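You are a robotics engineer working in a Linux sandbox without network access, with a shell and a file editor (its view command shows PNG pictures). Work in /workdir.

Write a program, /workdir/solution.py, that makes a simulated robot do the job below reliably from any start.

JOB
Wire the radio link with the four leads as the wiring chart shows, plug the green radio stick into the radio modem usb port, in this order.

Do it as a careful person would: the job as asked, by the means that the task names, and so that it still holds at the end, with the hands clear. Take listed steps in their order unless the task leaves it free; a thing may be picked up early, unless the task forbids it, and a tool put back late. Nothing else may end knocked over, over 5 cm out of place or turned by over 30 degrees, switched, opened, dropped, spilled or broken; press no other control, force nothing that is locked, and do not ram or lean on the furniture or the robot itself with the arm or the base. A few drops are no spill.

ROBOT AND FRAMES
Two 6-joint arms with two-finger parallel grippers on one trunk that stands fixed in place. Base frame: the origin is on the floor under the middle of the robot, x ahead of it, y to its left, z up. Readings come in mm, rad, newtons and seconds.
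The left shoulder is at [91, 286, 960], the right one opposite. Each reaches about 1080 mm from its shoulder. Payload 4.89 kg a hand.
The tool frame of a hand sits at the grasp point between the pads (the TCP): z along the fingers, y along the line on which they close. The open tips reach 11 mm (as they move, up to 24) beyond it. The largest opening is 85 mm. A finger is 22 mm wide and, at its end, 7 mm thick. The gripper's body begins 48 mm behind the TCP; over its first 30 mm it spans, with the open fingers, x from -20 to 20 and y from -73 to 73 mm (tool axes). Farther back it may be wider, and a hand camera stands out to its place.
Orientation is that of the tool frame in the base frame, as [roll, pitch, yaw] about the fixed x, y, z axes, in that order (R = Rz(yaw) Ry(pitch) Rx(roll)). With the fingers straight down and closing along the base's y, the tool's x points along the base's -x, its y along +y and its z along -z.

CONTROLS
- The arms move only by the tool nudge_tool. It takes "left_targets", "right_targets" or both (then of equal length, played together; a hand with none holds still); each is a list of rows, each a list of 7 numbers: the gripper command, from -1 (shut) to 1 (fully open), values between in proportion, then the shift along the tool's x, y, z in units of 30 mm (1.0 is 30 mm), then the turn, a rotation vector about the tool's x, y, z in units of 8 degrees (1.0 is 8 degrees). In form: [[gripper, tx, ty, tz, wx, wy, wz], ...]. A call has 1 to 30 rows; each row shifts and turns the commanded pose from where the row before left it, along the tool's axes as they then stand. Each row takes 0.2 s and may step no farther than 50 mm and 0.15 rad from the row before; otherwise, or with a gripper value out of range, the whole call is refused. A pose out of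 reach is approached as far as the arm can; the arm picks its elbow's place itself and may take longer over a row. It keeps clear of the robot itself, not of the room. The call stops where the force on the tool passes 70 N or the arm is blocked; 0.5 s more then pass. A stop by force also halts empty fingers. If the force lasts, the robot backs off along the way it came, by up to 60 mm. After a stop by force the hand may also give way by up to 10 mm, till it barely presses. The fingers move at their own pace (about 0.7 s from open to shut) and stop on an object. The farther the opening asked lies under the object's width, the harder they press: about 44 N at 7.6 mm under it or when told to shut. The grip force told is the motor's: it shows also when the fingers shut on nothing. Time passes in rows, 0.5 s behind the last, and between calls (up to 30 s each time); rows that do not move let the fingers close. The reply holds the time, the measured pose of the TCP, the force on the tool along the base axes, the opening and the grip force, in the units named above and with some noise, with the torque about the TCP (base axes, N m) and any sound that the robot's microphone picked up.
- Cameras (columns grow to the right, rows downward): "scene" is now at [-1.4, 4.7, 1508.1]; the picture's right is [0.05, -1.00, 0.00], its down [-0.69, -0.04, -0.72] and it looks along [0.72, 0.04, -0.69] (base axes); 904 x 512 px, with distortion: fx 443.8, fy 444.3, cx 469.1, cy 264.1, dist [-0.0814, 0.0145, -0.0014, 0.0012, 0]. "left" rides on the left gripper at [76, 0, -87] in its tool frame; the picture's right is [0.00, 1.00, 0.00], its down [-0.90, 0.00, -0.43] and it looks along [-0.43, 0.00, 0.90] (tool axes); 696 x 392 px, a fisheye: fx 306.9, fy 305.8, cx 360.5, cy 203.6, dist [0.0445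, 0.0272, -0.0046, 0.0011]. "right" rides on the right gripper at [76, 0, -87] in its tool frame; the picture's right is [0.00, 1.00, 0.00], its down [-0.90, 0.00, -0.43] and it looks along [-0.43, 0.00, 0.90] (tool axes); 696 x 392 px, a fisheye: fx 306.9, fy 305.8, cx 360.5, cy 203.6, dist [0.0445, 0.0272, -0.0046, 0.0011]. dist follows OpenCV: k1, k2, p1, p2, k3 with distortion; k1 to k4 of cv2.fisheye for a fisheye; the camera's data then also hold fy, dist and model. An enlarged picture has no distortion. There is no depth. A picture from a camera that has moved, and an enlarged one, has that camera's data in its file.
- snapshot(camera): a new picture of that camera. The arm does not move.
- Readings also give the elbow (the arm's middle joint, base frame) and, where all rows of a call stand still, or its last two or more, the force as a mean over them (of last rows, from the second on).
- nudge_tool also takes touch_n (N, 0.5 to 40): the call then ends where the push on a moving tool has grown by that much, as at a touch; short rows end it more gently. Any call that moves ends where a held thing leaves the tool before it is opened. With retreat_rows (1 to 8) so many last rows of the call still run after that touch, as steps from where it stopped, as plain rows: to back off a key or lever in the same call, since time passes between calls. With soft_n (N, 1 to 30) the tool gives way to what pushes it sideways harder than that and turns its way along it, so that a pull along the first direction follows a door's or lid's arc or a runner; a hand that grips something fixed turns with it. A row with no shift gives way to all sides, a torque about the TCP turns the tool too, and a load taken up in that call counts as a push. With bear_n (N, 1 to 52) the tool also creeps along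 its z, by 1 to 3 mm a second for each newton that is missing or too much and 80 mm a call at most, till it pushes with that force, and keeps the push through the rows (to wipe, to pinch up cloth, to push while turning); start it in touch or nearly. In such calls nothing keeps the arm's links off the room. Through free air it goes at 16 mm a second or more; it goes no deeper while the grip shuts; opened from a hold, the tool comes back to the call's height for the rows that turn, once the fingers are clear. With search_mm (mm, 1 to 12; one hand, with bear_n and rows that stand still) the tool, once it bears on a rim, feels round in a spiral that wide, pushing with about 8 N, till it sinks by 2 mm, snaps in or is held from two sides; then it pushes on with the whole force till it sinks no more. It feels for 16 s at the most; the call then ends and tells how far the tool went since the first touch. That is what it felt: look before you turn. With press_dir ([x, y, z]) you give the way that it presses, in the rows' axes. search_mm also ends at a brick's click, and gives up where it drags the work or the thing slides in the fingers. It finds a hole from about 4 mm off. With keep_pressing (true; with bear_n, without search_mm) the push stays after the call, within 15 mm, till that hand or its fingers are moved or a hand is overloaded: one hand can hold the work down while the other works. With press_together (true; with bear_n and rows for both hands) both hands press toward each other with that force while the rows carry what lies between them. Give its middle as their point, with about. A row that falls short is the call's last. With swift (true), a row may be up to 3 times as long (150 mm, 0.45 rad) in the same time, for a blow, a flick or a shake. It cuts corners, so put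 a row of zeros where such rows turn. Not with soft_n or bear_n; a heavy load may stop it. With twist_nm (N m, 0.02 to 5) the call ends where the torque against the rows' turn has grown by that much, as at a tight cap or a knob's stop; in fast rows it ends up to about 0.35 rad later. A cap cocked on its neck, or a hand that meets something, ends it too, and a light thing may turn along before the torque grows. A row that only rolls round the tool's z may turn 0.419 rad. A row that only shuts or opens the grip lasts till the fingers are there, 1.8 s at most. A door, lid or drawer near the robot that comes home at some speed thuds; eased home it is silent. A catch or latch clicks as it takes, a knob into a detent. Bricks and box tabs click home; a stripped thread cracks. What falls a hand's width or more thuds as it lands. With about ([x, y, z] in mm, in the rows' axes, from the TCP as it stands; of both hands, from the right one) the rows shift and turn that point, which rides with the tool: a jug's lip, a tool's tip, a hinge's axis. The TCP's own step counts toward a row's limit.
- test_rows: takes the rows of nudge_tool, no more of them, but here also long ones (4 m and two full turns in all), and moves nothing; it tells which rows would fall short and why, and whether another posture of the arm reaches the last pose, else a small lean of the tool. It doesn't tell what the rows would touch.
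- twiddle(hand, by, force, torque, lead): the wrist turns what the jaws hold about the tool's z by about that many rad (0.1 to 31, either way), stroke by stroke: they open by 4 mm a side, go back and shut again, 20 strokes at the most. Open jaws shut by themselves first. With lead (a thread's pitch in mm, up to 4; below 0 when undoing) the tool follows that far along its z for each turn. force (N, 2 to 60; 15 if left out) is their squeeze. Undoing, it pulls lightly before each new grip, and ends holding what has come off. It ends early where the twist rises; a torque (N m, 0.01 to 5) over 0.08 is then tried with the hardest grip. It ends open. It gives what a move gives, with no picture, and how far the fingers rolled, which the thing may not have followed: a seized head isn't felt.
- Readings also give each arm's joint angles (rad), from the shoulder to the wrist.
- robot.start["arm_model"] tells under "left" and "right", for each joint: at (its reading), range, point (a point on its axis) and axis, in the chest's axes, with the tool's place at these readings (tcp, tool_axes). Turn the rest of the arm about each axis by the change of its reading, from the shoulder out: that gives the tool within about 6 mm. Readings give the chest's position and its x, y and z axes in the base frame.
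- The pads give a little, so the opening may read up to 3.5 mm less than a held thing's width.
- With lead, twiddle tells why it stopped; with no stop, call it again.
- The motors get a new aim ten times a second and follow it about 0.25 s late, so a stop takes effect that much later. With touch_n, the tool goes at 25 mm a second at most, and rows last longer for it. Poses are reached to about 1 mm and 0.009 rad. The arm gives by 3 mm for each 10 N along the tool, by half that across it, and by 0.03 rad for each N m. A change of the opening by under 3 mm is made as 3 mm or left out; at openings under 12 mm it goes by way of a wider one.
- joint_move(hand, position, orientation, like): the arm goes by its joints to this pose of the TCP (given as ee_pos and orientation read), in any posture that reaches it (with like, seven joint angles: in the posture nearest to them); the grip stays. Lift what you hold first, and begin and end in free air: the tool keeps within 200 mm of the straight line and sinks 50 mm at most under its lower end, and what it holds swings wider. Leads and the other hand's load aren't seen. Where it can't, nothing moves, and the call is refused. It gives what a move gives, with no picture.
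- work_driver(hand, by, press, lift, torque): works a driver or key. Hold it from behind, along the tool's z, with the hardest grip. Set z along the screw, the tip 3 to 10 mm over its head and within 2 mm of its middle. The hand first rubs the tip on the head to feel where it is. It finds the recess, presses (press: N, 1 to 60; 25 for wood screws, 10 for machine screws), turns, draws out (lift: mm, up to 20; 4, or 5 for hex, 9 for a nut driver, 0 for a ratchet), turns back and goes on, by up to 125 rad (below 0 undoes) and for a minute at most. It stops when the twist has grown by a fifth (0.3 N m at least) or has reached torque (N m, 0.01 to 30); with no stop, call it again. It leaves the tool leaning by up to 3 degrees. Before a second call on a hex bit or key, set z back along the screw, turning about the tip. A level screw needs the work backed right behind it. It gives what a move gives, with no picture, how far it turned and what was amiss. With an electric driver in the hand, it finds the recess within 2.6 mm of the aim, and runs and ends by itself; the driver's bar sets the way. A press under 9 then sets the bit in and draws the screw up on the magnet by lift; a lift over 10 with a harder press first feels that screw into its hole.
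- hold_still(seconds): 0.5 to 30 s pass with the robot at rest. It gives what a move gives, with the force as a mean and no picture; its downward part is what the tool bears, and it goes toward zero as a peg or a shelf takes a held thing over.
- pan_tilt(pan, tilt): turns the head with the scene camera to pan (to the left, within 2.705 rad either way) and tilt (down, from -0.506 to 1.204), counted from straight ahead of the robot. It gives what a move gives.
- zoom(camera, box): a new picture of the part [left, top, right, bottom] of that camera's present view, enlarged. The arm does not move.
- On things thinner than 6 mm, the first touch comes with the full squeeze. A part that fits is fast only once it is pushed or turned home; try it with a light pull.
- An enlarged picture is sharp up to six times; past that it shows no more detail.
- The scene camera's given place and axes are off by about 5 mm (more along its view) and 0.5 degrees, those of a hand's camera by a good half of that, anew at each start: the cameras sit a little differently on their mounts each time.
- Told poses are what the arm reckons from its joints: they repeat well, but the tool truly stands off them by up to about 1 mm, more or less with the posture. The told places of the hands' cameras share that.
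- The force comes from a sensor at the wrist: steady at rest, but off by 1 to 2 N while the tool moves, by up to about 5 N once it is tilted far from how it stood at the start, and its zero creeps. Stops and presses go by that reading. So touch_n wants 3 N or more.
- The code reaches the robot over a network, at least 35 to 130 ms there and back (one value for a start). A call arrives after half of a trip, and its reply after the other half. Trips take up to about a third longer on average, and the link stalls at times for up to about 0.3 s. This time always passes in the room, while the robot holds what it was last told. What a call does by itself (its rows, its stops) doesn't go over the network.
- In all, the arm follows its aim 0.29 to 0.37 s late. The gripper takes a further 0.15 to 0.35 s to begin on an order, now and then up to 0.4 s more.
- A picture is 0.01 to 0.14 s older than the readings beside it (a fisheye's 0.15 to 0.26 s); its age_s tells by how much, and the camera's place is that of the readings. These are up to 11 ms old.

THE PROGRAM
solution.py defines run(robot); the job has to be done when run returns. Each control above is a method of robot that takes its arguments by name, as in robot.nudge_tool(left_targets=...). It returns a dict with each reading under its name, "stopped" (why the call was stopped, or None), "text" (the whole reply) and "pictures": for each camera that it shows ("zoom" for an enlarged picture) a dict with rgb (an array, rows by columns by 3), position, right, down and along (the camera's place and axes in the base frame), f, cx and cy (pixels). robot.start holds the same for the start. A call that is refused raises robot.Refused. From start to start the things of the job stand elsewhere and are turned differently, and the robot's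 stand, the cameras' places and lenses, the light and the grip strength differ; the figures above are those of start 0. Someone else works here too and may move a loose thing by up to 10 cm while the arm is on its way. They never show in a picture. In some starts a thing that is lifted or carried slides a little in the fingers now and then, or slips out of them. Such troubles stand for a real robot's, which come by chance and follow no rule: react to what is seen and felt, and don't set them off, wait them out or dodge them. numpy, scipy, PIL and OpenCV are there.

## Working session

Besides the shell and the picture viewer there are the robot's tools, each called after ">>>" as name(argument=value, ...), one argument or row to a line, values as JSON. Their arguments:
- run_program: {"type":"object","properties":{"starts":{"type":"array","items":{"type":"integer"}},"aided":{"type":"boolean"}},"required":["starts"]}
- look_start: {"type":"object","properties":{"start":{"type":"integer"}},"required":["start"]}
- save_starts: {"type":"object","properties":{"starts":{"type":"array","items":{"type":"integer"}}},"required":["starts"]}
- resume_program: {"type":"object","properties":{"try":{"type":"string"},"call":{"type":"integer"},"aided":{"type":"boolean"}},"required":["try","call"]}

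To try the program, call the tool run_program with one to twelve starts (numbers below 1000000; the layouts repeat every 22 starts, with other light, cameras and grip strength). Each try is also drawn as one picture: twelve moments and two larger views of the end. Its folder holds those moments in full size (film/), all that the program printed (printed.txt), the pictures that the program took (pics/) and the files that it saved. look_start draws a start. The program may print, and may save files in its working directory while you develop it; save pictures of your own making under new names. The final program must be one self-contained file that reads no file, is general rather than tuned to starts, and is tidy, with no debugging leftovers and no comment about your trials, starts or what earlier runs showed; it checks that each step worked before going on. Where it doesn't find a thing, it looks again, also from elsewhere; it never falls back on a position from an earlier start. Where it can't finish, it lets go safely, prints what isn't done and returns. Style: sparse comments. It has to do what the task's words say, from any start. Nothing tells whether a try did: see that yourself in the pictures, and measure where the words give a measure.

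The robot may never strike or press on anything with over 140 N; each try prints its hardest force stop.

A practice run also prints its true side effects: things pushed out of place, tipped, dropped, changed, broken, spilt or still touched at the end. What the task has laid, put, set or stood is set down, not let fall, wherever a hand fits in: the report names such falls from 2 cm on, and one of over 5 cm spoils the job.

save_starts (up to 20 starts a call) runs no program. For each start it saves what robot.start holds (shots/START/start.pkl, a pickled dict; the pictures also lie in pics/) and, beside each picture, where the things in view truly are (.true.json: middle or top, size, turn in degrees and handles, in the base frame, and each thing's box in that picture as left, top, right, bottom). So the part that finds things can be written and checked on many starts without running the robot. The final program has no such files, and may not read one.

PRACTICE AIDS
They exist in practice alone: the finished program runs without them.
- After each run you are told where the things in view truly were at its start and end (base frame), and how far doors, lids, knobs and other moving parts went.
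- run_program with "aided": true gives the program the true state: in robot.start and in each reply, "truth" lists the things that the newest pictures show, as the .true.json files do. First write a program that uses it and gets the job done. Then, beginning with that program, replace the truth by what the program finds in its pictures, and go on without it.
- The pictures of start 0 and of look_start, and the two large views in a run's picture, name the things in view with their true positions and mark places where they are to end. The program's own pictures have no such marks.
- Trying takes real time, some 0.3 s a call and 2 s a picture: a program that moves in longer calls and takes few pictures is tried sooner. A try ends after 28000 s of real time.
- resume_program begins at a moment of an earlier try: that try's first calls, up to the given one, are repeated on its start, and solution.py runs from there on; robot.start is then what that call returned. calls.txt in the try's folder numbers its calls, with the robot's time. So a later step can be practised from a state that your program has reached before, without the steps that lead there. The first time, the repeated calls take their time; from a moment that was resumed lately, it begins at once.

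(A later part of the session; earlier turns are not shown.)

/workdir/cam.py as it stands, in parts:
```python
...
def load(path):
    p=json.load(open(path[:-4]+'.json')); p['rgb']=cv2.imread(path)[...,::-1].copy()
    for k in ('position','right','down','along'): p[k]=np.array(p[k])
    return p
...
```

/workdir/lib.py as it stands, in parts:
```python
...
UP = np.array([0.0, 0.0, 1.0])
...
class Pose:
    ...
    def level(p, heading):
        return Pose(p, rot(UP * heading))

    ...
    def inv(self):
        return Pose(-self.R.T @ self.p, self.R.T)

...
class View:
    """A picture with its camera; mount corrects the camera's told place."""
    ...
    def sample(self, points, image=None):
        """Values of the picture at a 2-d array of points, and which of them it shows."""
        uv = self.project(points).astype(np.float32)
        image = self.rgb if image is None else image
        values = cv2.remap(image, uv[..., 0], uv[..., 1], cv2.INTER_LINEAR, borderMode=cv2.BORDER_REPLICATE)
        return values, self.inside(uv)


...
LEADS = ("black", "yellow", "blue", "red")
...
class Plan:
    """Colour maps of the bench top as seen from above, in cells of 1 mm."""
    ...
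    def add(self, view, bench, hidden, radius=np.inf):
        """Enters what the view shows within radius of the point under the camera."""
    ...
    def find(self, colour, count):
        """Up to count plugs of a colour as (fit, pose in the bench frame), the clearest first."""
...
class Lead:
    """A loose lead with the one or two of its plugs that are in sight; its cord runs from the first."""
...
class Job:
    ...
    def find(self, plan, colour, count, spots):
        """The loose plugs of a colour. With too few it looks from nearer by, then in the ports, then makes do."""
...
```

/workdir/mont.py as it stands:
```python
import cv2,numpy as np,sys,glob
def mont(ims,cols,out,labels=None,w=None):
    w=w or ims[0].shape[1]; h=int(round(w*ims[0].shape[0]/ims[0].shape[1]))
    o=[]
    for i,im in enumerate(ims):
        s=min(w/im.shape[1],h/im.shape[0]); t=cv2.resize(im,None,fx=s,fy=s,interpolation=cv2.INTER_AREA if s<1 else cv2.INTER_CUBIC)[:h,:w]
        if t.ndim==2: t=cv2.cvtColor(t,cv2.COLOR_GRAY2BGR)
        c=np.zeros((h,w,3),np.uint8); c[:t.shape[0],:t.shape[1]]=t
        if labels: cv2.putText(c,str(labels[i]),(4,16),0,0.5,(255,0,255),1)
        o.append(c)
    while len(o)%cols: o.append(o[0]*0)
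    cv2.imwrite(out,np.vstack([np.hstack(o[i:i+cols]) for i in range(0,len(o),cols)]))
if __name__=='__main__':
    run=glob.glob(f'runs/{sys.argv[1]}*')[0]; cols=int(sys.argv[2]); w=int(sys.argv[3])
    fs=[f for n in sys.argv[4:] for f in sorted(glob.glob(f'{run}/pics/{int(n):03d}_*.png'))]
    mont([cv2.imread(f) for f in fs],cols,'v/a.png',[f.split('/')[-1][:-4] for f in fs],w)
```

```bash
cd /workdir && cat src/z_trace.py t_plan.py build.sh lg.sh lv.sh ov.py t_cross.py
```

```text
import os as _os
_LOG = [None]
def _fmt(a):
    if isinstance(a, (float, np.floating)): return f"{a:.2f}"
    if isinstance(a, np.ndarray): return "[" + " ".join(f"{v:.1f}" for v in a.ravel()) + "]"
    return str(a)
def trace(*a):
    line = " ".join(map(_fmt, a))
    if _os.environ.get("OFFLINE"):
        if _os.environ["OFFLINE"] == "1": print(line)
        return
    if _LOG[0] is None: _LOG[0] = open("log.txt", "w")
    print(line, file=_LOG[0], flush=True)
_TRUTH = []
def keep(reply):
    _TRUTH[:] = reply.get("truth") or []
def true_plugs(cell, colour):
    out = []
    for t in _TRUTH:
        if t["name"].startswith(colour) and ("plug" in t["name"] or "stick" in t["name"]) and "yaw" in t:
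            sh = SHAPES[colour]; h = np.radians(t["yaw"] + 90)
            out.append(cell.bench.inv() * Pose.level(np.array(t["centre"]) - unit(h) * (sh.tip + sh.end) / 2, h))
    return out
_N = [0]
def show(plan, cell):
    if _os.environ.get("OFFLINE"): return
    import pickle
    _N[0] += 1
    im = np.zeros(plan.source.shape + (3,), np.uint8)
    for view in plan.views:
        v, ok = view.sample(cell.bench(plan.points + UP * 4)); im[ok] = v[ok]
    cv2.imwrite(f"over{_N[0]:02d}.jpg", im[::-1, ::-1, ::-1][int(plan.low[0]+len(im)-(170 if len(plan.views)>3 else 70)):])
    pickle.dump((cell.bench.p, cell.bench.heading, cell.mounts, getattr(cell, "plugged", None)), open(f"over{_N[0]:02d}.pkl", "wb"))
    trace("overview", _N[0])
def draw(plan, leads):
    if _os.environ.get("OFFLINE"): return
    f = f"over{_N[0]:02d}.jpg"; im = cv2.imread(f)
    top = plan.low[0] + im.shape[0] - 1; left = plan.low[1] + im.shape[1] - 1
    for lead in leads.values():
        for x, y, r in lead.discs[::2]: cv2.circle(im, (int(left - y), int(top - x)), 1, (255, 255, 255), -1)
    cv2.imwrite(f.replace("over", "seen"), im)
def stash(kind, view, *rest):
    if _os.environ.get("OFFLINE"): return
    import pickle
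    plain = lambda a: ("Pose", a.p, a.R) if isinstance(a, Pose) else a
    with open("stash.pkl", "ab") as f:
        pickle.dump((kind, {k: plain(v) for k, v in vars(view).items() if k != "rgb"}, [plain(a) for a in rest]), f)
import os,sys,time,pickle; os.environ['OFFLINE']='0'
import lib; from lib import *
from mont import mont
B=pickle.load(open('benches.pkl','rb'))
class Fake:
    def __init__(s,k): s.start=pickle.load(open(f'shots/{k}/start.pkl','rb'))
log=[]
lib.trace=lambda *a: log.append(" ".join(map(lib._fmt,a)))
Hand.transfer=lambda *a: None; Hand.plug_in=lambda *a: None; Hand.shove=lambda s,c,p,g,st: p.shifted(p.R@st*0.5); Hand.inspect=lambda *a: True; Hand.hover_over=lambda s,c,p,g: p
Cell.look_down=lambda *a: None; Arm.can_follow=lambda *a: True; Hand.close_on=lambda *a: None
for k in map(int,sys.argv[1:]) if sys.argv[1:] else range(22):
    r=Fake(k); job=Job(r); c=job.cell; c.bench=Pose.level(B[k][0],B[k][1])
    v=View(r.start['pictures']['scene']); v.pose=Pose(B[k][2],B[k][3])
    plan=Plan((-380,-375),(200,560)); plan.add(v,c.bench,np.zeros(v.rgb.shape[:2],np.uint8))
    c.overview=lambda: plan
    log.clear(); t=time.time()
    try: job.wire_step()
    except Trouble as e: log.append('TROUBLE '+str(e))
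    try: pass
    except Trouble as e: log.append('TROUBLE '+str(e))
    print(k,round(time.time()-t,1),*[l.replace("'","") for l in log if not l.startswith(('found','touch','covers'))])
#!/bin/bash
# usage: build.sh [main file]  -> solution.py (with tracing) and lib.py (for offline use)
cd /workdir
cat src/[a-w]_*.py > /tmp/body.py
cat /tmp/body.py src/z_trace.py > lib.py
cat /tmp/body.py src/z_trace.py $1 > solution.py
python3 -m py_compile solution.py
#!/bin/bash
# lg.sh RUN : log without the per-call lines
grep -v -E '^(    |ports|bench guess|found)' runs/$1*/log.txt | tr -d "'" | cut -c1-${2:-190}
#!/bin/bash
# lv.sh RUN PATTERN BEFORE AFTER : verbose log around a pattern
grep -m${5:-1} -B$3 -A$4 -E "$2" runs/$1*/log.txt | tr -d "'" | sed -E 's/stopped in row/S/; s/\((left|right) hand\): the force on the tool changed.*now li?/touch/; s/^    //; s/\.00\b//g; s/ gap / g/' | cut -c1-${W:-170}
import sys,glob,cv2
from mont import mont
run=glob.glob(f'runs/{sys.argv[1]}*')[0]
fs=sorted(glob.glob(run+"/over*.jpg"))
if len(sys.argv)>2: fs=[f for f in fs if int(f[-6:-4]) in map(int,sys.argv[2:])]
import os; fs=[f.replace("over","seen") if os.path.exists(f.replace("over","seen")) and os.environ.get("S") else f for f in fs]
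n=len(fs); cols=2 if n<=4 else 3 if n<=12 else 4
mont([cv2.imread(f) for f in fs],cols,'v/a.png',[f[-6:-4] for f in fs],{2:800,3:600,4:470}[cols])
from stash import *
def overview(run,n):
    run=glob.glob(f'runs/{run}')[0] if run.endswith('/') else glob.glob(f'runs/{run}*')[0]
    bp,bh,mounts,_=pickle.load(open(f'{run}/over{n:02d}.pkl','rb')); bench=Pose.level(bp,bh)
    fs=[f for f in sorted(glob.glob(f'{run}/pics/*zoom.json')) if json.load(open(f))['position'][2]>1400][3*n:3*n+3]
    plan=Plan((BENCH_FRONT - 100, BENCH_RIGHT - 40), (BENCH_BACK, BENCH_LEFT + 25)); vs=[]
    for f in fs:
        d=json.load(open(f)); d['rgb']=cv2.imread(f[:-4]+'png')[...,::-1].copy(); vs.append(View(d,mounts['scene']))
    for v in sorted(vs,key=lambda v:v.focal[0]): plan.add(v,bench,np.zeros(v.rgb.shape[:2],np.uint8))
    return plan,bench
if __name__=='__main__':
    ims=[];labs=[]
    for s in (0,4,5,9,11,15,18,20):
        plan,bench=overview(f'020_start{s}',1)
        leads={c:Lead(plan,c,[p for f,p in plan.find(c,2)]) for c in LEADS}
        for a,b in itertools.combinations(leads.values(),2):
            t=a.touching(b)
            if t.any():
                m=a.discs[t,:2].mean(0); v=plan.views[int(plan.read(plan.source,m[None])[0])]
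                ims.append(v.sample(bench(grid(m[0]+np.arange(40,-40,-.25),m[1]+np.arange(40,-40,-.25),4)))[0][...,::-1])
                labs.append(f'{s} {a.colour} {a.hidden_by(plan,b):.1f} {b.colour} {b.hidden_by(plan,a):.1f}')
    mont(ims,5,'v/a.png',labs,320)
```

```bash
cd /workdir && cat > t_cs.py <<'EOF'
import os,sys,time,pickle,json; os.environ['OFFLINE']='0'
import lib; from lib import *
B=pickle.load(open('benches.pkl','rb'))
class Fake:
    def __init__(s,k): s.start=pickle.load(open(f'shots/{k}/start.pkl','rb'))
for k in range(22):
    r=Fake(k); bench=Pose.level(B[k][0],B[k][1])
    v=View(r.start['pictures']['scene']); v.pose=Pose(B[k][2],B[k][3])
    plan=Plan((-380,-375),(200,560)); plan.add(v,bench,np.zeros(v.rgb.shape[:2],np.uint8))
    import glob
    T=json.load(open(glob.glob(f'shots/{k}/pics/*scene.true.json')[0]))
    T=T if isinstance(T,list) else T.get('things',T)
    t=[x for x in T if 'stick' in x['name']]
    tp=[bench.inv()(x['centre']).round() for x in t]
    print(k,[(round(float(f),2),p.p[:2].round().tolist(),round(np.degrees(p.heading))) for f,p in plan.find('green',1)],tp)
EOF
python3 t_cs.py
```

```text
0 [(0.59, [113.0, 490.0], 20)] [array([104., 503.,   8.])]
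1 [(0.39, [153.0, 458.0], 80)] [array([117., 443.,  20.])]
2 [(0.71, [21.0, 461.0], -20)] [array([ 12., 474.,  18.])]
3 [(0.61, [-11.0, 492.0], 10)] [array([-25., 500.,   8.])]
4 [(0.53, [33.0, 489.0], 20)] [array([ 22., 486.,  12.])]
5 [(0.53, [114.0, 479.0], 20)] [array([109., 482.,  12.])]
6 [(0.59, [-8.0, 494.0], 10)] [array([-11., 494.,  26.])]
7 [(0.62, [-10.0, 484.0], -10)] [array([-22., 481.,  17.])]
8 [(0.69, [-27.0, 479.0], -30)] [array([-40., 495.,  13.])]
9 [] []
10 [] [array([121., 408.,   3.])]
11 [(0.62, [47.0, 466.0], -10)] [array([ 32., 466.,  12.])]
12 [(0.57, [-23.0, 491.0], 0)] [array([-42., 476.,   9.])]
13 [] [array([117., 452.,  10.])]
14 [(0.65, [-18.0, 426.0], -20)] [array([-18., 422.,   7.])]
15 [(0.53, [44.0, 443.0], 20)] [array([ 30., 440.,   1.])]
16 [(0.61, [27.0, 448.0], 0)] [array([ 20., 455.,   8.])]
17 [] [array([-22., 458.,  13.])]
18 [] []
19 [(0.63, [21.0, 482.0], 10)] [array([  0., 475.,  11.])]
20 [] []
21 [(0.61, [-6.0, 439.0], 20)] [array([-15., 433.,   3.])]
```

```bash
cd /workdir && cat > t_cs.py <<'EOF'
import os,sys,time,pickle,json,glob; os.environ['OFFLINE']='0'
import lib; from lib import *
from mont import mont
B=pickle.load(open('benches.pkl','rb'))
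class Fake:
    def __init__(s,k): s.start=pickle.load(open(f'shots/{k}/start.pkl','rb'))
ims=[]
for k in map(int,sys.argv[1:]):
    r=Fake(k); bench=Pose.level(B[k][0],B[k][1])
    v=View(r.start['pictures']['scene']); v.pose=Pose(B[k][2],B[k][3])
    plan=Plan((-380,-375),(200,560)); plan.add(v,bench,np.zeros(v.rgb.shape[:2],np.uint8))
    im=v.sample(bench(plan.points+UP*4))[0].copy()
    for c in LEADS:
        ps=plan.find(c,2); print(k,c,[(round(float(f),2),p.p[:2].round().tolist(),round(np.degrees(p.heading))) for f,p in ps])
        l=Lead(plan,c,[p for f,p in ps])
        for x,y,_ in l.discs[::2]: cv2.circle(im,(int(y-plan.low[1]),int(x-plan.low[0])),1,(255,255,255),-1)
    ims.append(im[::-1,::-1,::-1].copy())
mont(ims,2,'v/a.png',sys.argv[1:],800)
EOF
python3 t_cs.py 5 16 12
```

```text
5 black [(0.83, [-67.0, -69.0], -20), (0.77, [84.0, 522.0], -170)]
5 yellow [(0.66, [-120.0, -164.0], 20), (0.65, [-82.0, -262.0], 20)]
5 blue [(0.66, [-88.0, 297.0], 10), (0.66, [-104.0, 397.0], 10)]
5 red [(0.66, [-147.0, 131.0], -20), (0.65, [-124.0, 227.0], -30)]
16 black [(0.81, [120.0, 460.0], -170), (0.8, [-76.0, -64.0], 20)]
16 yellow [(0.65, [-149.0, -196.0], 10), (0.59, [-169.0, -91.0], 10)]
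16 blue [(0.63, [-78.0, 416.0], -10), (0.62, [-92.0, 313.0], -10)]
16 red [(0.66, [-115.0, 185.0], 40), (0.63, [-47.0, 105.0], 40)]
12 black [(0.83, [45.0, -280.0], 170), (0.75, [-111.0, 52.0], -10)]
12 yellow [(0.63, [-123.0, -203.0], 10), (0.62, [-134.0, -100.0], 10)]
12 blue [(0.63, [-88.0, 171.0], -20), (0.61, [-51.0, 269.0], -20)]
12 red [(0.63, [-116.0, 211.0], 10), (0.63, [-113.0, 107.0], 0)]
```

View /workdir/v/a.png

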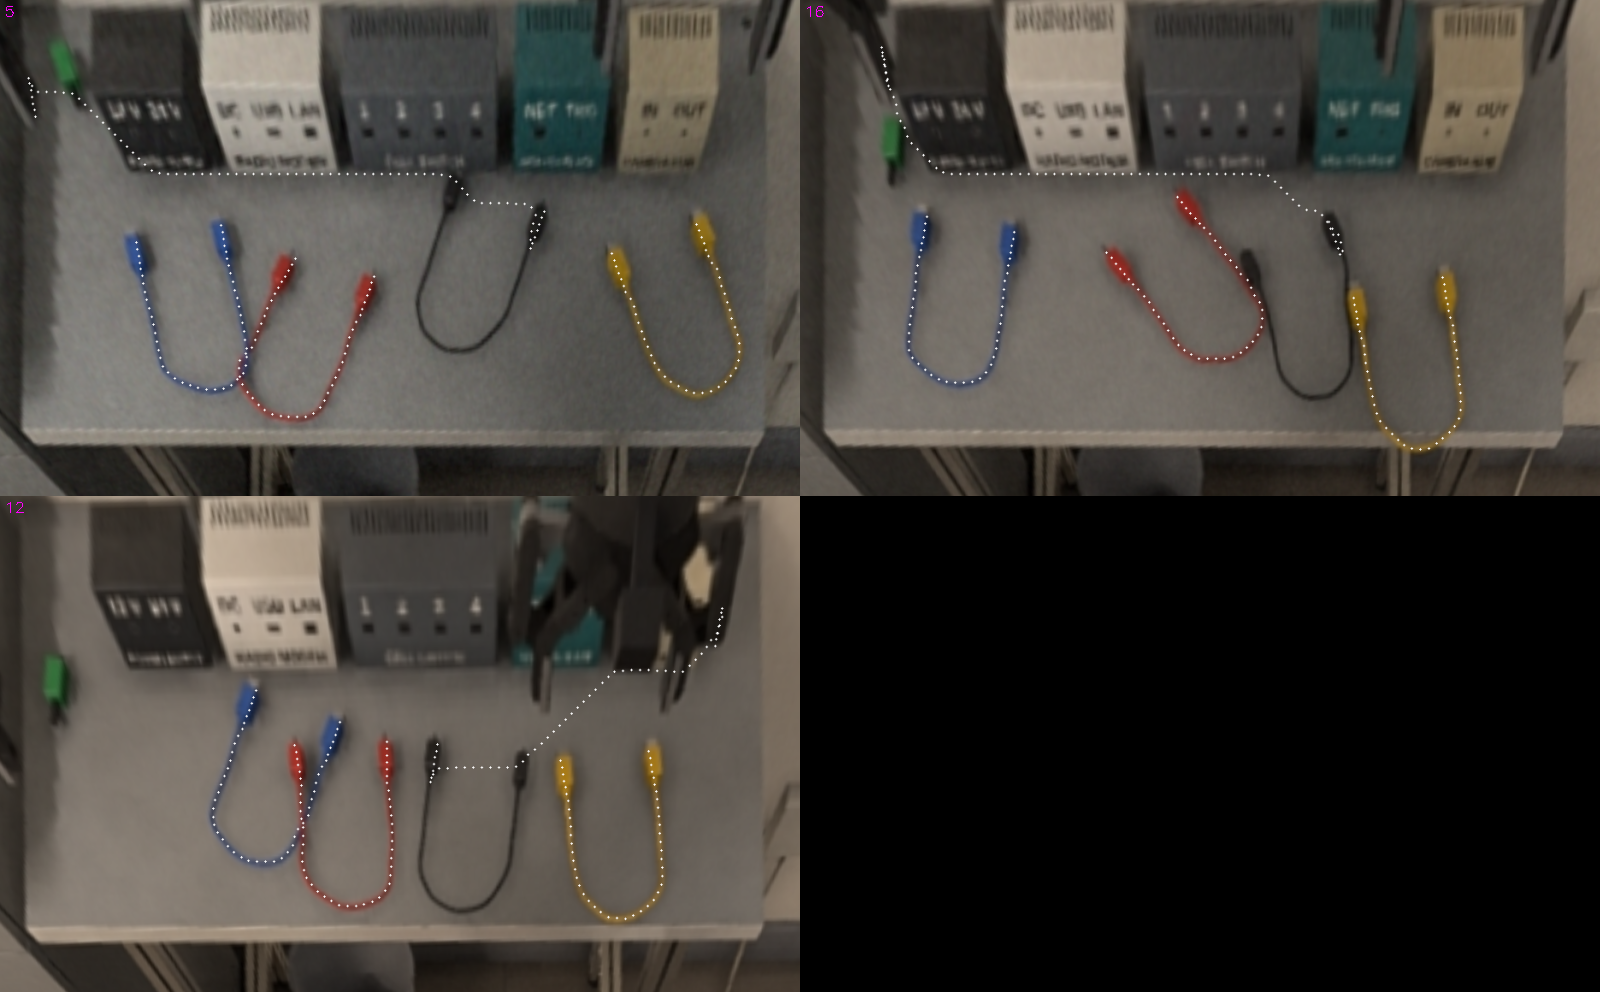

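```bash
cd /workdir && ./build.sh
```

```text
(no output)
```

>>> run_program(
  starts=[43,45,48,49,53,54,56,57,60,61,62,64],
)

```text
start 43: the program ran to its end; ended at 1903 s after 997 calls; force stops 0; side effects: none; picture: runs/030_start43/film.png
truly, at the start (base frame, mm): blue network lead middle [710.0, 384.0, 743.0]; blue network plug middle [826.0, 360.0, 747.0], turned -128.0 degrees; blue network plug middle [762.0, 278.0, 747.0], turned -128.0 degrees; red trigger lead middle [731.0, 22.0, 745.0]; red trigger plug middle [822.0, 98.0, 747.0], turned -76.0 degrees; red trigger plug middle [848.0, -3.0, 747.0], turned -76.0 degrees; black power lead middle [734.0, 1.0, 743.0]; black power plug middle [838.0, 48.0, 747.0], turned -93.0 degrees; black power plug middle [839.0, -56.0, 747.0], turned -92.0 degrees; yellow network lead middle [652.0, -151.0, 743.0]; yellow network plug middle [769.0, -128.0, 747.0], turned -105.0 degrees; yellow network plug middle [742.0, -229.0, 747.0], turned -104.0 degrees; green radio stick middle [881.0, 436.0, 748.0], turned -73.0 degrees; yellow cleaning cloth middle [819.0, 708.0, 851.0], its own corners [[948.0, 849.0, 851.0], [688.0, 839.0, 851.0], [695.0, 576.0, 851.0], [954.0, 586.0, 852.0]], 100% lying open
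truly, at the end (base frame, mm): blue network lead middle [777.0, -14.0, 766.0]; blue network plug middle [881.0, 41.0, 780.0], turned -90.0 degrees; blue network plug middle [880.0, -68.0, 780.0], turned -90.0 degrees; red trigger lead middle [712.0, -149.0, 745.0]; red trigger plug middle [827.0, -116.0, 750.0], turned -104.0 degrees; red trigger plug middle [807.0, -215.0, 747.0], turned -97.0 degrees; black power lead middle [776.0, 304.0, 761.0]; black power plug middle [879.0, 338.0, 780.0], turned -90.0 degrees; black power plug middle [879.0, 268.0, 780.0], turned -90.0 degrees; yellow network lead middle [777.0, 134.0, 761.0]; yellow network plug middle [881.0, 185.0, 780.0], turned -90.0 degrees; yellow network plug middle [880.0, 81.0, 780.0], turned -90.0 degrees; green radio stick middle [881.0, 436.0, 748.0], turned -73.0 degrees; radio modem usb port middle [901.0, 227.0, 780.0], turned -90.0 degrees
truly, parts that move: top tool drawer unit drawer slides from 0 (shut) to 405 (open) mm: 0 at the start, 0 to 0 on the way, 0 at the end
Setback: the red plug did not click into TRIG
Setback: the red plug did not click into TRIG
Setback: the red plug did not click into TRIG
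Setback: the red plug did not click into TRIG
Setback: the red plug did not click into TRIG
Setback: the red plug did not click into TRIG
Setback: the red plug did not click into TRIG
Setback: the red plug did not click into TRIG
Setback: the red plug did not click into TRIG
Setback: the red plug did not click into TRIG
Setback: the red plug did not click into TRIG
Setback: the red plug did not click into TRIG
Setback: the red plug did not click into TRIG
Setback: the red plug did not click into TRIG
Setback: the red plug did not click into TRIG
Not done: red plug into TRIG
Not done: red plug into IN
Not done: green plug into USB

start 45: the program ran to its end; ended at 861 s after 422 calls; force stops 0; side effects: none; picture: runs/030_start45/film.png
truly, at the start (base frame, mm): blue network lead middle [815.0, 469.0, 743.0]; blue network plug middle [922.0, 419.0, 747.0], turned -141.0 degrees; blue network plug middle [842.0, 354.0, 747.0], turned -141.0 degrees; red trigger lead middle [579.0, 304.0, 745.0]; red trigger plug middle [694.0, 276.0, 747.0], turned -130.0 degrees; red trigger plug middle [628.0, 196.0, 748.0], turned -130.0 degrees; black power lead middle [611.0, 262.0, 743.0]; black power plug middle [702.0, 187.0, 747.0], turned -156.0 degrees; black power plug middle [606.0, 146.0, 747.0], turned -154.0 degrees; yellow network lead middle [362.0, 102.0, 743.0]; yellow network plug middle [477.0, 73.0, 747.0], turned -130.0 degrees; yellow network plug middle [410.0, -6.0, 747.0], turned -130.0 degrees; green radio stick middle [1040.0, 305.0, 748.0], turned -133.0 degrees
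truly, at the end (base frame, mm): blue network lead middle [539.0, 148.0, 765.0]; blue network plug middle [652.0, 114.0, 780.0], turned -135.0 degrees; blue network plug middle [574.0, 36.0, 780.0], turned -135.0 degrees; red trigger lead middle [444.0, 53.0, 761.0]; red trigger plug middle [544.0, 5.0, 780.0], turned -135.0 degrees; red trigger plug middle [491.0, -47.0, 780.0], turned -135.0 degrees; black power lead middle [764.0, 373.0, 761.0]; black power plug middle [860.0, 325.0, 780.0], turned -135.0 degrees; black power plug middle [811.0, 275.0, 780.0], turned -135.0 degrees; yellow network lead middle [644.0, 253.0, 764.0]; yellow network plug middle [754.0, 216.0, 780.0], turned -135.0 degrees; yellow network plug middle [681.0, 143.0, 780.0], turned -135.0 degrees; green radio stick middle [772.0, 256.0, 780.0], turned -135.0 degrees; radio modem usb port middle [798.0, 231.0, 780.0], turned -135.0 degrees
truly, parts that move: top tool drawer unit drawer slides from 0 (shut) to 405 (open) mm: 0 at the start, 0 to 0 on the way, 0 at the end

start 48: the program ran to its end; ended at 879 s after 426 calls; force stops 0; side effects: none; picture: runs/030_start48/film.png
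truly, at the start (base frame, mm): blue network lead middle [686.0, 190.0, 745.0]; blue network plug middle [770.0, 271.0, 747.0], turned -69.0 degrees; blue network plug middle [805.0, 175.0, 747.0], turned -75.0 degrees; red trigger lead middle [701.0, 178.0, 743.0]; red trigger plug middle [812.0, 229.0, 747.0], turned -91.0 degrees; red trigger plug middle [802.0, 121.0, 747.0], turned -88.0 degrees; black power lead middle [695.0, -64.0, 743.0]; black power plug middle [772.0, 24.0, 747.0], turned -68.0 degrees; black power plug middle [812.0, -72.0, 747.0], turned -68.0 degrees; yellow network lead middle [614.0, -74.0, 743.0]; yellow network plug middle [726.0, -33.0, 748.0], turned -95.0 degrees; yellow network plug middle [714.0, -136.0, 747.0], turned -96.0 degrees; green radio stick middle [918.0, 484.0, 748.0], turned -71.0 degrees; yellow cleaning cloth middle [819.0, 708.0, 851.0], its own corners [[948.0, 849.0, 851.0], [688.0, 839.0, 851.0], [695.0, 576.0, 851.0], [954.0, 586.0, 852.0]], 100% lying open
truly, at the end (base frame, mm): blue network lead middle [777.0, -18.0, 760.0]; blue network plug middle [881.0, 41.0, 780.0], turned -90.0 degrees; blue network plug middle [880.0, -68.0, 780.0], turned -90.0 degrees; red trigger lead middle [776.0, -149.0, 762.0]; red trigger plug middle [881.0, -112.0, 780.0], turned -90.0 degrees; red trigger plug middle [881.0, -186.0, 780.0], turned -90.0 degrees; black power lead middle [776.0, 303.0, 761.0]; black power plug middle [879.0, 338.0, 780.0], turned -90.0 degrees; black power plug middle [879.0, 268.0, 780.0], turned -90.0 degrees; yellow network lead middle [777.0, 134.0, 761.0]; yellow network plug middle [881.0, 185.0, 780.0], turned -90.0 degrees; yellow network plug middle [881.0, 81.0, 780.0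], turned -90.0 degrees; green radio stick middle [865.0, 226.0, 780.0], turned -90.0 degrees; radio modem usb port middle [901.0, 227.0, 780.0], turned -90.0 degrees
truly, parts that move: top tool drawer unit drawer slides from 0 (shut) to 405 (open) mm: 0 at the start, 0 to 0 on the way, 0 at the end

start 49: the program ran to its end; ended at 858 s after 415 calls; force stops 0; side effects: none; picture: runs/030_start49/film.png
truly, at the start (base frame, mm): blue network lead middle [698.0, 372.0, 745.0]; blue network plug middle [794.0, 447.0, 747.0], turned -77.0 degrees; blue network plug middle [810.0, 347.0, 748.0], turned -76.0 degrees; red trigger lead middle [663.0, 266.0, 745.0]; red trigger plug middle [773.0, 275.0, 747.0], turned -115.0 degrees; red trigger plug middle [750.0, 179.0, 747.0], turned -111.0 degrees; black power lead middle [748.0, 66.0, 743.0]; black power plug middle [864.0, 80.0, 747.0], turned -109.0 degrees; black power plug middle [830.0, -18.0, 747.0], turned -109.0 degrees; yellow network lead middle [699.0, -199.0, 743.0]; yellow network plug middle [779.0, -112.0, 747.0], turned -69.0 degrees; yellow network plug middle [817.0, -208.0, 747.0], turned -68.0 degrees; green radio stick middle [1000.0, 526.0, 748.0], turned -73.0 degrees
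truly, at the end (base frame, mm): blue network lead middle [777.0, 37.0, 760.0]; blue network plug middle [881.0, 92.0, 780.0], turned -90.0 degrees; blue network plug middle [881.0, -18.0, 780.0], turned -90.0 degrees; red trigger lead middle [775.0, -99.0, 768.0]; red trigger plug middle [881.0, -136.0, 780.0], turned 90.0 degrees; red trigger plug middle [881.0, -62.0, 780.0], turned 90.0 degrees; black power lead middle [776.0, 354.0, 761.0]; black power plug middle [879.0, 388.0, 780.0], turned -90.0 degrees; black power plug middle [879.0, 318.0, 780.0], turned -90.0 degrees; yellow network lead middle [776.0, 184.0, 763.0]; yellow network plug middle [881.0, 236.0, 780.0], turned -90.0 degrees; yellow network plug middle [881.0, 131.0, 780.0], turned -90.0 degrees; green radio stick middle [865.0, 277.0, 780.0], turned -90.0 degrees; radio modem usb port middle [901.0, 277.0, 780.0], turned -90.0 degrees
truly, parts that move: top tool drawer unit drawer slides from 0 (shut) to 405 (open) mm: 0 at the start, 0 to 0 on the way, 0 at the end

start 53: the program ran to its end; ended at 841 s after 433 calls; force stops 0; side effects: none; picture: runs/030_start53/film.png
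truly, at the start (base frame, mm): blue network lead middle [720.0, 434.0, 743.0]; blue network plug middle [838.0, 446.0, 747.0], turned -110.0 degrees; blue network plug middle [802.0, 348.0, 747.0], turned -110.0 degrees; red trigger lead middle [637.0, 309.0, 743.0]; red trigger plug middle [754.0, 291.0, 747.0], turned -125.0 degrees; red trigger plug middle [695.0, 205.0, 747.0], turned -124.0 degrees; black power lead middle [531.0, 316.0, 745.0]; black power plug middle [640.0, 266.0, 748.0], turned -139.0 degrees; black power plug middle [552.0, 201.0, 747.0], turned -143.0 degrees; yellow network lead middle [384.0, 86.0, 743.0]; yellow network plug middle [489.0, 32.0, 747.0], turned -143.0 degrees; yellow network plug middle [406.0, -30.0, 747.0], turned -143.0 degrees
truly, at the end (base frame, mm): blue network lead middle [539.0, 148.0, 764.0]; blue network plug middle [652.0, 114.0, 780.0], turned -135.0 degrees; blue network plug middle [574.0, 36.0, 780.0], turned -135.0 degrees; red trigger lead middle [443.0, 53.0, 761.0]; red trigger plug middle [544.0, 5.0, 780.0], turned -135.0 degrees; red trigger plug middle [491.0, -47.0, 780.0], turned -135.0 degrees; black power lead middle [761.0, 371.0, 761.0]; black power plug middle [860.0, 325.0, 780.0], turned -135.0 degrees; black power plug middle [811.0, 275.0, 780.0], turned -135.0 degrees; yellow network lead middle [645.0, 254.0, 764.0]; yellow network plug middle [754.0, 216.0, 780.0], turned -135.0 degrees; yellow network plug middle [680.0, 142.0, 780.0], turned -135.0 degrees; green radio stick middle [772.0, 257.0, 781.0], turned -135.0 degrees; radio modem usb port middle [798.0, 231.0, 780.0], turned -135.0 degrees
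truly, parts that move: top tool drawer unit drawer slides from 0 (shut) to 405 (open) mm: 0 at the start, 0 to 0 on the way, 0 at the end; second tool drawer unit drawer slides from 0 (shut) to 405 (open) mm: 0 at the start, 0 to 0 on the way, 0 at the end

start 54: the program ran to its end; ended at 810 s after 395 calls; force stops 0; side effects: none; picture: runs/030_start54/film.png
truly, at the start (base frame, mm): blue network lead middle [611.0, 254.0, 743.0]; blue network plug middle [729.0, 266.0, 747.0], turned -111.0 degrees; blue network plug middle [692.0, 168.0, 747.0], turned -111.0 degrees; red trigger lead middle [706.0, 140.0, 743.0]; red trigger plug middle [815.0, 187.0, 747.0], turned -93.0 degrees; red trigger plug middle [810.0, 83.0, 747.0], turned -93.0 degrees; black power lead middle [679.0, 12.0, 743.0]; black power plug middle [795.0, 28.0, 747.0], turned -108.0 degrees; black power plug middle [762.0, -70.0, 747.0], turned -108.0 degrees; yellow network lead middle [737.0, -252.0, 743.0]; yellow network plug middle [817.0, -165.0, 747.0], turned -69.0 degrees; yellow network plug middle [855.0, -262.0, 747.0], turned -69.0 degrees
truly, at the end (base frame, mm): blue network lead middle [777.0, -13.0, 762.0]; blue network plug middle [881.0, 41.0, 780.0], turned -90.0 degrees; blue network plug middle [880.0, -68.0, 780.0], turned -90.0 degrees; red trigger lead middle [776.0, -149.0, 761.0]; red trigger plug middle [881.0, -112.0, 780.0], turned -90.0 degrees; red trigger plug middle [881.0, -186.0, 780.0], turned -90.0 degrees; black power lead middle [776.0, 299.0, 761.0]; black power plug middle [879.0, 338.0, 780.0], turned -90.0 degrees; black power plug middle [879.0, 268.0, 780.0], turned -90.0 degrees; yellow network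 lead middle [777.0, 134.0, 761.0]; yellow network plug middle [881.0, 185.0, 780.0], turned -90.0 degrees; yellow network plug middle [881.0, 81.0, 780.0], turned -90.0 degrees; green radio stick middle [864.0, 227.0, 781.0], turned -90.0 degrees; radio modem usb port middle [901.0, 227.0, 780.0], turned -90.0 degrees
truly, parts that move: top tool drawer unit drawer slides from 0 (shut) to 405 (open) mm: 0 at the start, 0 to 0 on the way, 0 at the end; second tool drawer unit drawer slides from 0 (shut) to 405 (open) mm: 0 at the start, 0 to 0 on the way, 0 at the end

start 56: the program ran to its end; ended at 827 s after 397 calls; force stops 0; side effects: none; picture: runs/030_start56/film.png
truly, at the start (base frame, mm): blue network lead middle [729.0, 256.0, 743.0]; blue network plug middle [847.0, 267.0, 747.0], turned -111.0 degrees; blue network plug middle [810.0, 170.0, 747.0], turned -111.0 degrees; red trigger lead middle [677.0, 155.0, 744.0]; red trigger plug middle [781.0, 212.0, 748.0], turned -85.0 degrees; red trigger plug middle [785.0, 108.0, 747.0], turned -87.0 degrees; black power lead middle [674.0, 18.0, 743.0]; black power plug middle [785.0, 54.0, 747.0], turned -98.0 degrees; black power plug middle [770.0, -49.0, 747.0], turned -98.0 degrees; yellow network lead middle [664.0, -162.0, 743.0]; yellow network plug middle [765.0, -99.0, 747.0], turned -84.0 degrees; yellow network plug middle [776.0, -202.0, 747.0], turned -84.0 degrees; green radio stick middle [863.0, 489.0, 748.0], turned -96.0 degrees; yellow cleaning cloth middle [819.0, 708.0, 851.0], its own corners [[948.0, 849.0, 851.0], [688.0, 839.0, 851.0], [695.0, 576.0, 851.0], [954.0, 586.0, 852.0]], 100% lying open
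truly, at the end (base frame, mm): blue network lead middle [777.0, -14.0, 764.0]; blue network plug middle [880.0, 41.0, 780.0], turned -90.0 degrees; blue network plug middle [880.0, -68.0, 780.0], turned -90.0 degrees; red trigger lead middle [776.0, -149.0, 761.0]; red trigger plug middle [881.0, -112.0, 780.0], turned -90.0 degrees; red trigger plug middle [881.0, -186.0, 780.0], turned -90.0 degrees; black power lead middle [776.0, 304.0, 762.0]; black power plug middle [879.0, 338.0, 780.0], turned -90.0 degrees; black power plug middle [879.0, 268.0, 780.0], turned -90.0 degrees; yellow network lead middle [777.0, 134.0, 762.0]; yellow network plug middle [880.0, 186.0, 780.0], turned -90.0 degrees; yellow network plug middle [880.0, 81.0, 780.0], turned -90.0 degrees; green radio stick middle [864.0, 227.0, 782.0], turned -90.0 degrees; radio modem usb port middle [901.0, 227.0, 780.0], turned -90.0 degrees
truly, parts that move: top tool drawer unit drawer slides from 0 (shut) to 405 (open) mm: 0 at the start, 0 to 0 on the way, 0 at the end

start 57: the program ran to its end; ended at 999 s after 481 calls; force stops 0; side effects: none; picture: runs/030_start57/film.png
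truly, at the start (base frame, mm): blue network lead middle [611.0, 277.0, 743.0]; blue network plug middle [711.0, 340.0, 747.0], turned -84.0 degrees; blue network plug middle [722.0, 236.0, 747.0], turned -84.0 degrees; red trigger lead middle [709.0, 293.0, 752.0]; red trigger plug middle [806.0, 359.0, 747.0], turned -83.0 degrees; red trigger plug middle [819.0, 256.0, 747.0], turned -83.0 degrees; black power lead middle [641.0, 61.0, 743.0]; black power plug middle [744.0, 117.0, 747.0], turned -88.0 degrees; black power plug middle [748.0, 13.0, 747.0], turned -88.0 degrees; yellow network lead middle [720.0, -119.0, 743.0]; yellow network plug middle [815.0, -47.0, 747.0], turned -79.0 degrees; yellow network plug middle [835.0, -149.0, 747.0], turned -79.0 degrees; green radio stick middle [1027.0, 497.0, 748.0], turned -102.0 degrees
truly, at the end (base frame, mm): blue network lead middle [777.0, 36.0, 764.0]; blue network plug middle [881.0, 91.0, 780.0], turned -90.0 degrees; blue network plug middle [881.0, -18.0, 780.0], turned -90.0 degrees; red trigger lead middle [776.0, -102.0, 773.0]; red trigger plug middle [881.0, -62.0, 780.0], turned -90.0 degrees; red trigger plug middle [881.0, -136.0, 780.0], turned -90.0 degrees; black power lead middle [777.0, 366.0, 762.0]; black power plug middle [879.0, 388.0, 780.0], turned -90.0 degrees; black power plug middle [879.0, 318.0, 780.0], turned -90.0 degrees; yellow network lead middle [777.0, 182.0, 762.0]; yellow network plug middle [881.0, 236.0, 780.0], turned -90.0 degrees; yellow network plug middle [881.0, 131.0, 780.0], turned -90.0 degrees; green radio stick middle [917.0, 568.0, 748.0], turned -98.0 degrees; radio modem usb port middle [901.0, 277.0, 780.0], turned -90.0 degrees
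truly, parts that move: top tool drawer unit drawer slides from 0 (shut) to 405 (open) mm: 0 at the start, 0 to 0 on the way, 0 at the end; second tool drawer unit drawer slides from 0 (shut) to 405 (open) mm: 0 at the start, 0 to 0 on the way, 0 at the end
Setback: the fingers did not close cleanly on the green plug
Setback: the green plug is not where it was seen
Setback: the green plug is not where it was seen
Setback: no hand can get at the green plug
Setback: no hand can get at the green plug
Setback: no hand can get at the green plug
Setback: no hand can get at the green plug
Setback: no hand can get at the green plug
Setback: no hand can get at the green plug
Setback: no hand can get at the green plug
Setback: no hand can get at the green plug
Setback: no hand can get at the green plug
Setback: no hand can get at the green plug
Setback: no hand can get at the green plug
Setback: no hand can get at the green plug
Not done: green plug into USB

start 60: the program ran to its end; ended at 840 s after 411 calls; force stops 0; side effects: none; picture: runs/030_start60/film.png
truly, at the start (base frame, mm): blue network lead middle [709.0, 378.0, 743.0]; blue network plug middle [822.0, 415.0, 747.0], turned -98.0 degrees; blue network plug middle [807.0, 312.0, 747.0], turned -98.0 degrees; red trigger lead middle [733.0, 78.0, 743.0]; red trigger plug middle [783.0, 186.0, 747.0], turned -50.0 degrees; red trigger plug middle [849.0, 106.0, 747.0], turned -50.0 degrees; black power lead middle [699.0, -44.0, 743.0]; black power plug middle [779.0, 32.0, 747.0], turned -66.0 degrees; black power plug middle [821.0, -63.0, 747.0], turned -66.0 degrees; yellow network lead middle [638.0, -162.0, 743.0]; yellow network plug middle [733.0, -92.0, 747.0], turned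 -80.0 degrees; yellow network plug middle [752.0, -194.0, 747.0], turned -80.0 degrees; green radio stick middle [913.0, 448.0, 748.0], turned -94.0 degrees
truly, at the end (base frame, mm): blue network lead middle [777.0, -13.0, 763.0]; blue network plug middle [881.0, 41.0, 780.0], turned -90.0 degrees; blue network plug middle [880.0, -68.0, 780.0], turned -90.0 degrees; red trigger lead middle [776.0, -149.0, 760.0]; red trigger plug middle [881.0, -112.0, 780.0], turned -90.0 degrees; red trigger plug middle [881.0, -186.0, 780.0], turned -90.0 degrees; black power lead middle [778.0, 319.0, 761.0]; black power plug middle [879.0, 338.0, 780.0], turned -90.0 degrees; black power plug middle [879.0, 268.0, 780.0], turned -90.0 degrees; yellow network lead middle [776.0, 134.0, 761.0]; yellow network plug middle [881.0, 185.0, 780.0], turned -90.0 degrees; yellow network plug middle [881.0, 81.0, 780.0], turned -90.0 degrees; green radio stick middle [865.0, 227.0, 780.0], turned -90.0 degrees; radio modem usb port middle [901.0, 227.0, 780.0], turned -90.0 degrees
truly, parts that move: top tool drawer unit drawer slides from 0 (shut) to 405 (open) mm: 0 at the start, 0 to 0 on the way, 0 at the end

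start 61: the program ran to its end; ended at 892 s after 451 calls; force stops 0; side effects: none; picture: runs/030_start61/film.png
truly, at the start (base frame, mm): blue network lead middle [656.0, 412.0, 743.0]; blue network plug middle [766.0, 456.0, 747.0], turned -94.0 degrees; blue network plug middle [758.0, 353.0, 747.0], turned -94.0 degrees; red trigger lead middle [698.0, 283.0, 743.0]; red trigger plug middle [815.0, 299.0, 747.0], turned -108.0 degrees; red trigger plug middle [783.0, 200.0, 747.0], turned -108.0 degrees; black power lead middle [656.0, 30.0, 744.0]; black power plug middle [755.0, 93.0, 747.0], turned -84.0 degrees; black power plug middle [765.0, -11.0, 748.0], turned -83.0 degrees; yellow network lead middle [752.0, 24.0, 743.0]; yellow network plug middle [865.0, 60.0, 747.0], turned -99.0 degrees; yellow network plug middle [849.0, -43.0, 747.0], turned -99.0 degrees; green radio stick middle [889.0, 508.0, 748.0], turned -78.0 degrees
truly, at the end (base frame, mm): blue network lead middle [777.0, 37.0, 762.0]; blue network plug middle [880.0, 91.0, 780.0], turned -90.0 degrees; blue network plug middle [880.0, -18.0, 780.0], turned -90.0 degrees; red trigger lead middle [776.0, -99.0, 761.0]; red trigger plug middle [881.0, -62.0, 780.0], turned -90.0 degrees; red trigger plug middle [881.0, -136.0, 780.0], turned -90.0 degrees; black power lead middle [777.0, 358.0, 761.0]; black power plug middle [879.0, 388.0, 780.0], turned -90.0 degrees; black power plug middle [879.0, 318.0, 780.0], turned -90.0 degrees; yellow network lead middle [776.0, 184.0, 762.0]; yellow network plug middle [881.0, 236.0, 780.0], turned -90.0 degrees; yellow network plug middle [880.0, 131.0, 780.0], turned -90.0 degrees; green radio stick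 middle [865.0, 277.0, 780.0], turned -90.0 degrees; radio modem usb port middle [901.0, 277.0, 780.0], turned -90.0 degrees
truly, parts that move: top tool drawer unit drawer slides from 0 (shut) to 405 (open) mm: 0 at the start, 0 to 0 on the way, 0 at the end
Setback: the green plug was caught or lost on its way

start 62: the program ran to its end; ended at 850 s after 409 calls; force stops 0; side effects: none; picture: runs/030_start62/film.png
truly, at the start (base frame, mm): blue network lead middle [797.0, 491.0, 743.0]; blue network plug middle [860.0, 391.0, 747.0], turned -174.0 degrees; blue network plug middle [757.0, 379.0, 747.0], turned -174.0 degrees; red trigger lead middle [595.0, 317.0, 745.0]; red trigger plug middle [706.0, 270.0, 747.0], turned -140.0 degrees; red trigger plug middle [625.0, 204.0, 747.0], turned -135.0 degrees; black power lead middle [526.0, 254.0, 743.0]; black power plug middle [644.0, 256.0, 747.0], turned -117.0 degrees; black power plug middle [597.0, 161.0, 747.0], turned -116.0 degrees; yellow network lead middle [394.0, 120.0, 743.0]; yellow network plug middle [461.0, 22.0, 747.0], turned -172.0 degrees; yellow network plug middle [358.0, 7.0, 747.0], turned -172.0 degrees; green radio stick middle [1036.0, 343.0, 748.0], turned -152.0 degrees
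truly, at the end (base frame, mm): blue network lead middle [540.0, 149.0, 761.0]; blue network plug middle [652.0, 114.0, 780.0], turned -135.0 degrees; blue network plug middle [574.0, 36.0, 780.0], turned -135.0 degrees; red trigger lead middle [444.0, 53.0, 761.0]; red trigger plug middle [544.0, 5.0, 780.0], turned -135.0 degrees; red trigger plug middle [491.0, -47.0, 780.0], turned -135.0 degrees; black power lead middle [764.0, 373.0, 761.0]; black power plug middle [860.0, 325.0, 780.0], turned -135.0 degrees; black power plug middle [811.0, 275.0, 780.0], turned -135.0 degrees; yellow network lead middle [644.0, 253.0, 761.0]; yellow network plug middle [754.0, 216.0, 780.0], turned -135.0 degrees; yellow network plug middle [680.0, 142.0, 780.0], turned -135.0 degrees; green radio stick middle [772.0, 256.0, 780.0], turned -135.0 degrees; radio modem usb port middle [798.0, 231.0, 780.0], turned -135.0 degrees
truly, parts that move: top tool drawer unit drawer slides from 0 (shut) to 405 (open) mm: 0 at the start, 0 to 0 on the way, 0 at the end

start 64: the program ran to its end; ended at 848 s after 431 calls; force stops 0; side effects: none; picture: runs/030_start64/film.png
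truly, at the start (base frame, mm): blue network lead middle [630.0, 480.0, 743.0]; blue network plug middle [748.0, 463.0, 747.0], turned -124.0 degrees; blue network plug middle [688.0, 377.0, 748.0], turned -124.0 degrees; red trigger lead middle [686.0, 393.0, 743.0]; red trigger plug middle [779.0, 320.0, 747.0], turned -154.0 degrees; red trigger plug middle [686.0, 274.0, 747.0], turned -154.0 degrees; black power lead middle [547.0, 236.0, 743.0]; black power plug middle [621.0, 146.0, 747.0], turned -167.0 degrees; black power plug middle [520.0, 122.0, 747.0], turned -167.0 degrees; yellow network lead middle [346.0, 92.0, 743.0]; yellow network plug middle [454.0, 45.0, 747.0], turned -139.0 degrees; yellow network plug middle [375.0, -23.0, 747.0], turned -139.0 degrees
truly, at the end (base frame, mm): blue network lead middle [539.0, 147.0, 769.0]; blue network plug middle [652.0, 114.0, 780.0], turned -135.0 degrees; blue network plug middle [574.0, 36.0, 780.0], turned -135.0 degrees; red trigger lead middle [443.0, 53.0, 761.0]; red trigger plug middle [544.0, 5.0, 780.0], turned -135.0 degrees; red trigger plug middle [491.0, -47.0, 780.0], turned -135.0 degrees; black power lead middle [764.0, 373.0, 762.0]; black power plug middle [860.0, 325.0, 780.0], turned -135.0 degrees; black power plug middle [811.0, 275.0, 781.0], turned -135.0 degrees; yellow network lead middle [644.0, 253.0, 762.0]; yellow network plug middle [754.0, 216.0, 780.0], turned -135.0 degrees; yellow network plug middle [680.0, 143.0, 780.0], turned -135.0 degrees; green radio stick middle [772.0, 257.0, 781.0], turned -135.0 degrees; radio modem usb port middle [798.0, 231.0, 780.0], turned -135.0 degrees
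truly, parts that move: top tool drawer unit drawer slides from 0 (shut) to 405 (open) mm: 0 at the start, 0 to 0 on the way, 0 at the end; second tool drawer unit drawer slides from 0 (shut) to 405 (open) mm: 0 at the start, 0 to 0 on the way, 0 at the end
```

```bash
cd /workdir && cp solution.py old/solution_030.py && cp -r src old/src_030; ./lg.sh 030_start43 | grep -n -m1 -A60 "taking red" | cut -c1-150
```

```text
146:taking red TRIG 8.09 right [16.0 0.0] False 28
147-fit red 1.00 [1.7 0.2 -0.2] [0.1 5.2 0.0]
148-staged 18.00 0.20
149-shut 16.10 35.30
150-fit red 1.00 [1.4 -0.0 -0.1] [0.0 5.5 -0.2]
151-fit red 1.00 [0.2 0.2 0.1] [0.0 -0.0 -0.3]
152-slide 0.17 [0.2 0.0 0.1] [0.0 -0.0 0.0]
153-fit red 1.00 [-0.1 -0.0 0.1] [0.0 -0.2 -0.1]
154-slide 0.05 [-0.1 0.0 0.1] [0.0 -0.2 0.0]
155-pushed 15.00 False False [-8.2 0.4 2.0]
156-pushed 46.00 False False [-4.2 0.6 1.3]
157-fit red 1.00 [-0.9 0.2 0.2] [-0.0 -2.3 -0.3]
158-slide 0.50 [-0.9 0.0 0.2] [0.0 -2.3 0.0]
159-fit red 1.00 [-1.0 0.1 -0.1] [0.0 -2.2 -0.2]
160-slide 0.62 [-1.0 0.0 -0.1] [0.0 -2.2 0.0]
161-pushed 15.00 True False [-3.7 -0.1 0.7]
162-pushed 46.00 False False [-1.8 0.1 -0.1]
163-fit red 1.00 [-2.3 0.2 -0.2] [0.0 -4.6 -0.0]
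164-slide 1.48 [-2.3 0.0 -0.2] [0.0 -4.6 0.0]
165-fit red 1.00 [-0.3 0.2 0.2] [0.0 0.1 -0.1]
166-slide 0.04 [-0.3 0.0 0.2] [0.0 0.1 0.0]
167-pushed 15.00 False False [-7.9 0.3 0.8]
168-pushed 46.00 False False [-4.0 0.2 0.3]
169-TROUBLE the red plug did not click into TRIG
170-fit red 0.12 [-1.8 2.8 -0.3] [-0.1 0.1 -0.1]
171-check red TRIG False
172-overview 15
173-covers [] ready [red] {red: [-226.0, -89.0]}
174-taking red TRIG 8.09 right [16.0 0.0] False 38.00
175-fit red 0.85 [-0.1 -0.1 -0.6] [1.0 2.5 5.0]
176-staged 18.00 0.00
177-shut 16.10 34.40
178-fit red 0.92 [2.3 0.1 0.2] [0.0 7.7 -0.1]
179-fit red 1.00 [0.1 0.1 -0.1] [-0.1 -0.3 -0.2]
180-slide 0.05 [0.1 0.0 -0.1] [0.0 -0.3 0.0]
181-fit red 1.00 [0.3 0.0 -0.2] [-0.0 -0.4 -0.1]
182-slide 0.06 [0.3 0.0 -0.2] [0.0 -0.4 0.0]
183-pushed 15.00 False False [-11.9 -0.1 0.5]
184-pushed 15.00 True False [-7.5 -0.1 2.8]
185-pushed 46.00 False False [-6.8 0.3 3.4]
186-fit red 1.00 [-0.3 0.0 -0.1] [-0.0 -0.6 -0.1]
187-slide 0.30 [-0.3 0.0 -0.1] [0.0 -0.6 0.0]
188-fit red 1.00 [-0.1 0.2 -0.1] [-0.1 -0.4 -0.2]
189-slide 0.13 [-0.1 0.0 -0.1] [0.0 -0.4 0.0]
190-pushed 15.00 True False [-6.0 0.1 1.3]
191-pushed 46.00 False False [-5.1 -0.1 1.4]
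192-fit red 1.00 [-1.0 0.1 -0.2] [0.0 -1.5 -0.1]
193-slide 0.74 [-1.0 0.0 -0.2] [0.0 -1.5 0.0]
194-fit red 1.00 [-0.9 0.2 -0.3] [-0.1 -1.6 -0.1]
195-slide 0.73 [-0.9 0.0 -0.3] [0.0 -1.6 0.0]
196-pushed 15.00 False False [-6.5 0.2 0.8]
197-pushed 46.00 False False [-3.2 0.3 0.2]
198-TROUBLE the red plug did not click into TRIG
199-fit red 0.15 [-1.3 -2.7 -0.5] [0.2 0.0 0.2]
200-check red TRIG False
201-overview 16
202-covers [] ready [] {red: [-226.0, -87.0]}
203-moves [(red, -160)] {red: 4}
204-test left every row is in reach
205-transfer red -160 left [-247.6 -134.0 2.4] 175.00 0
206-cord red 0.60 0.94 1.00 -0.00
```

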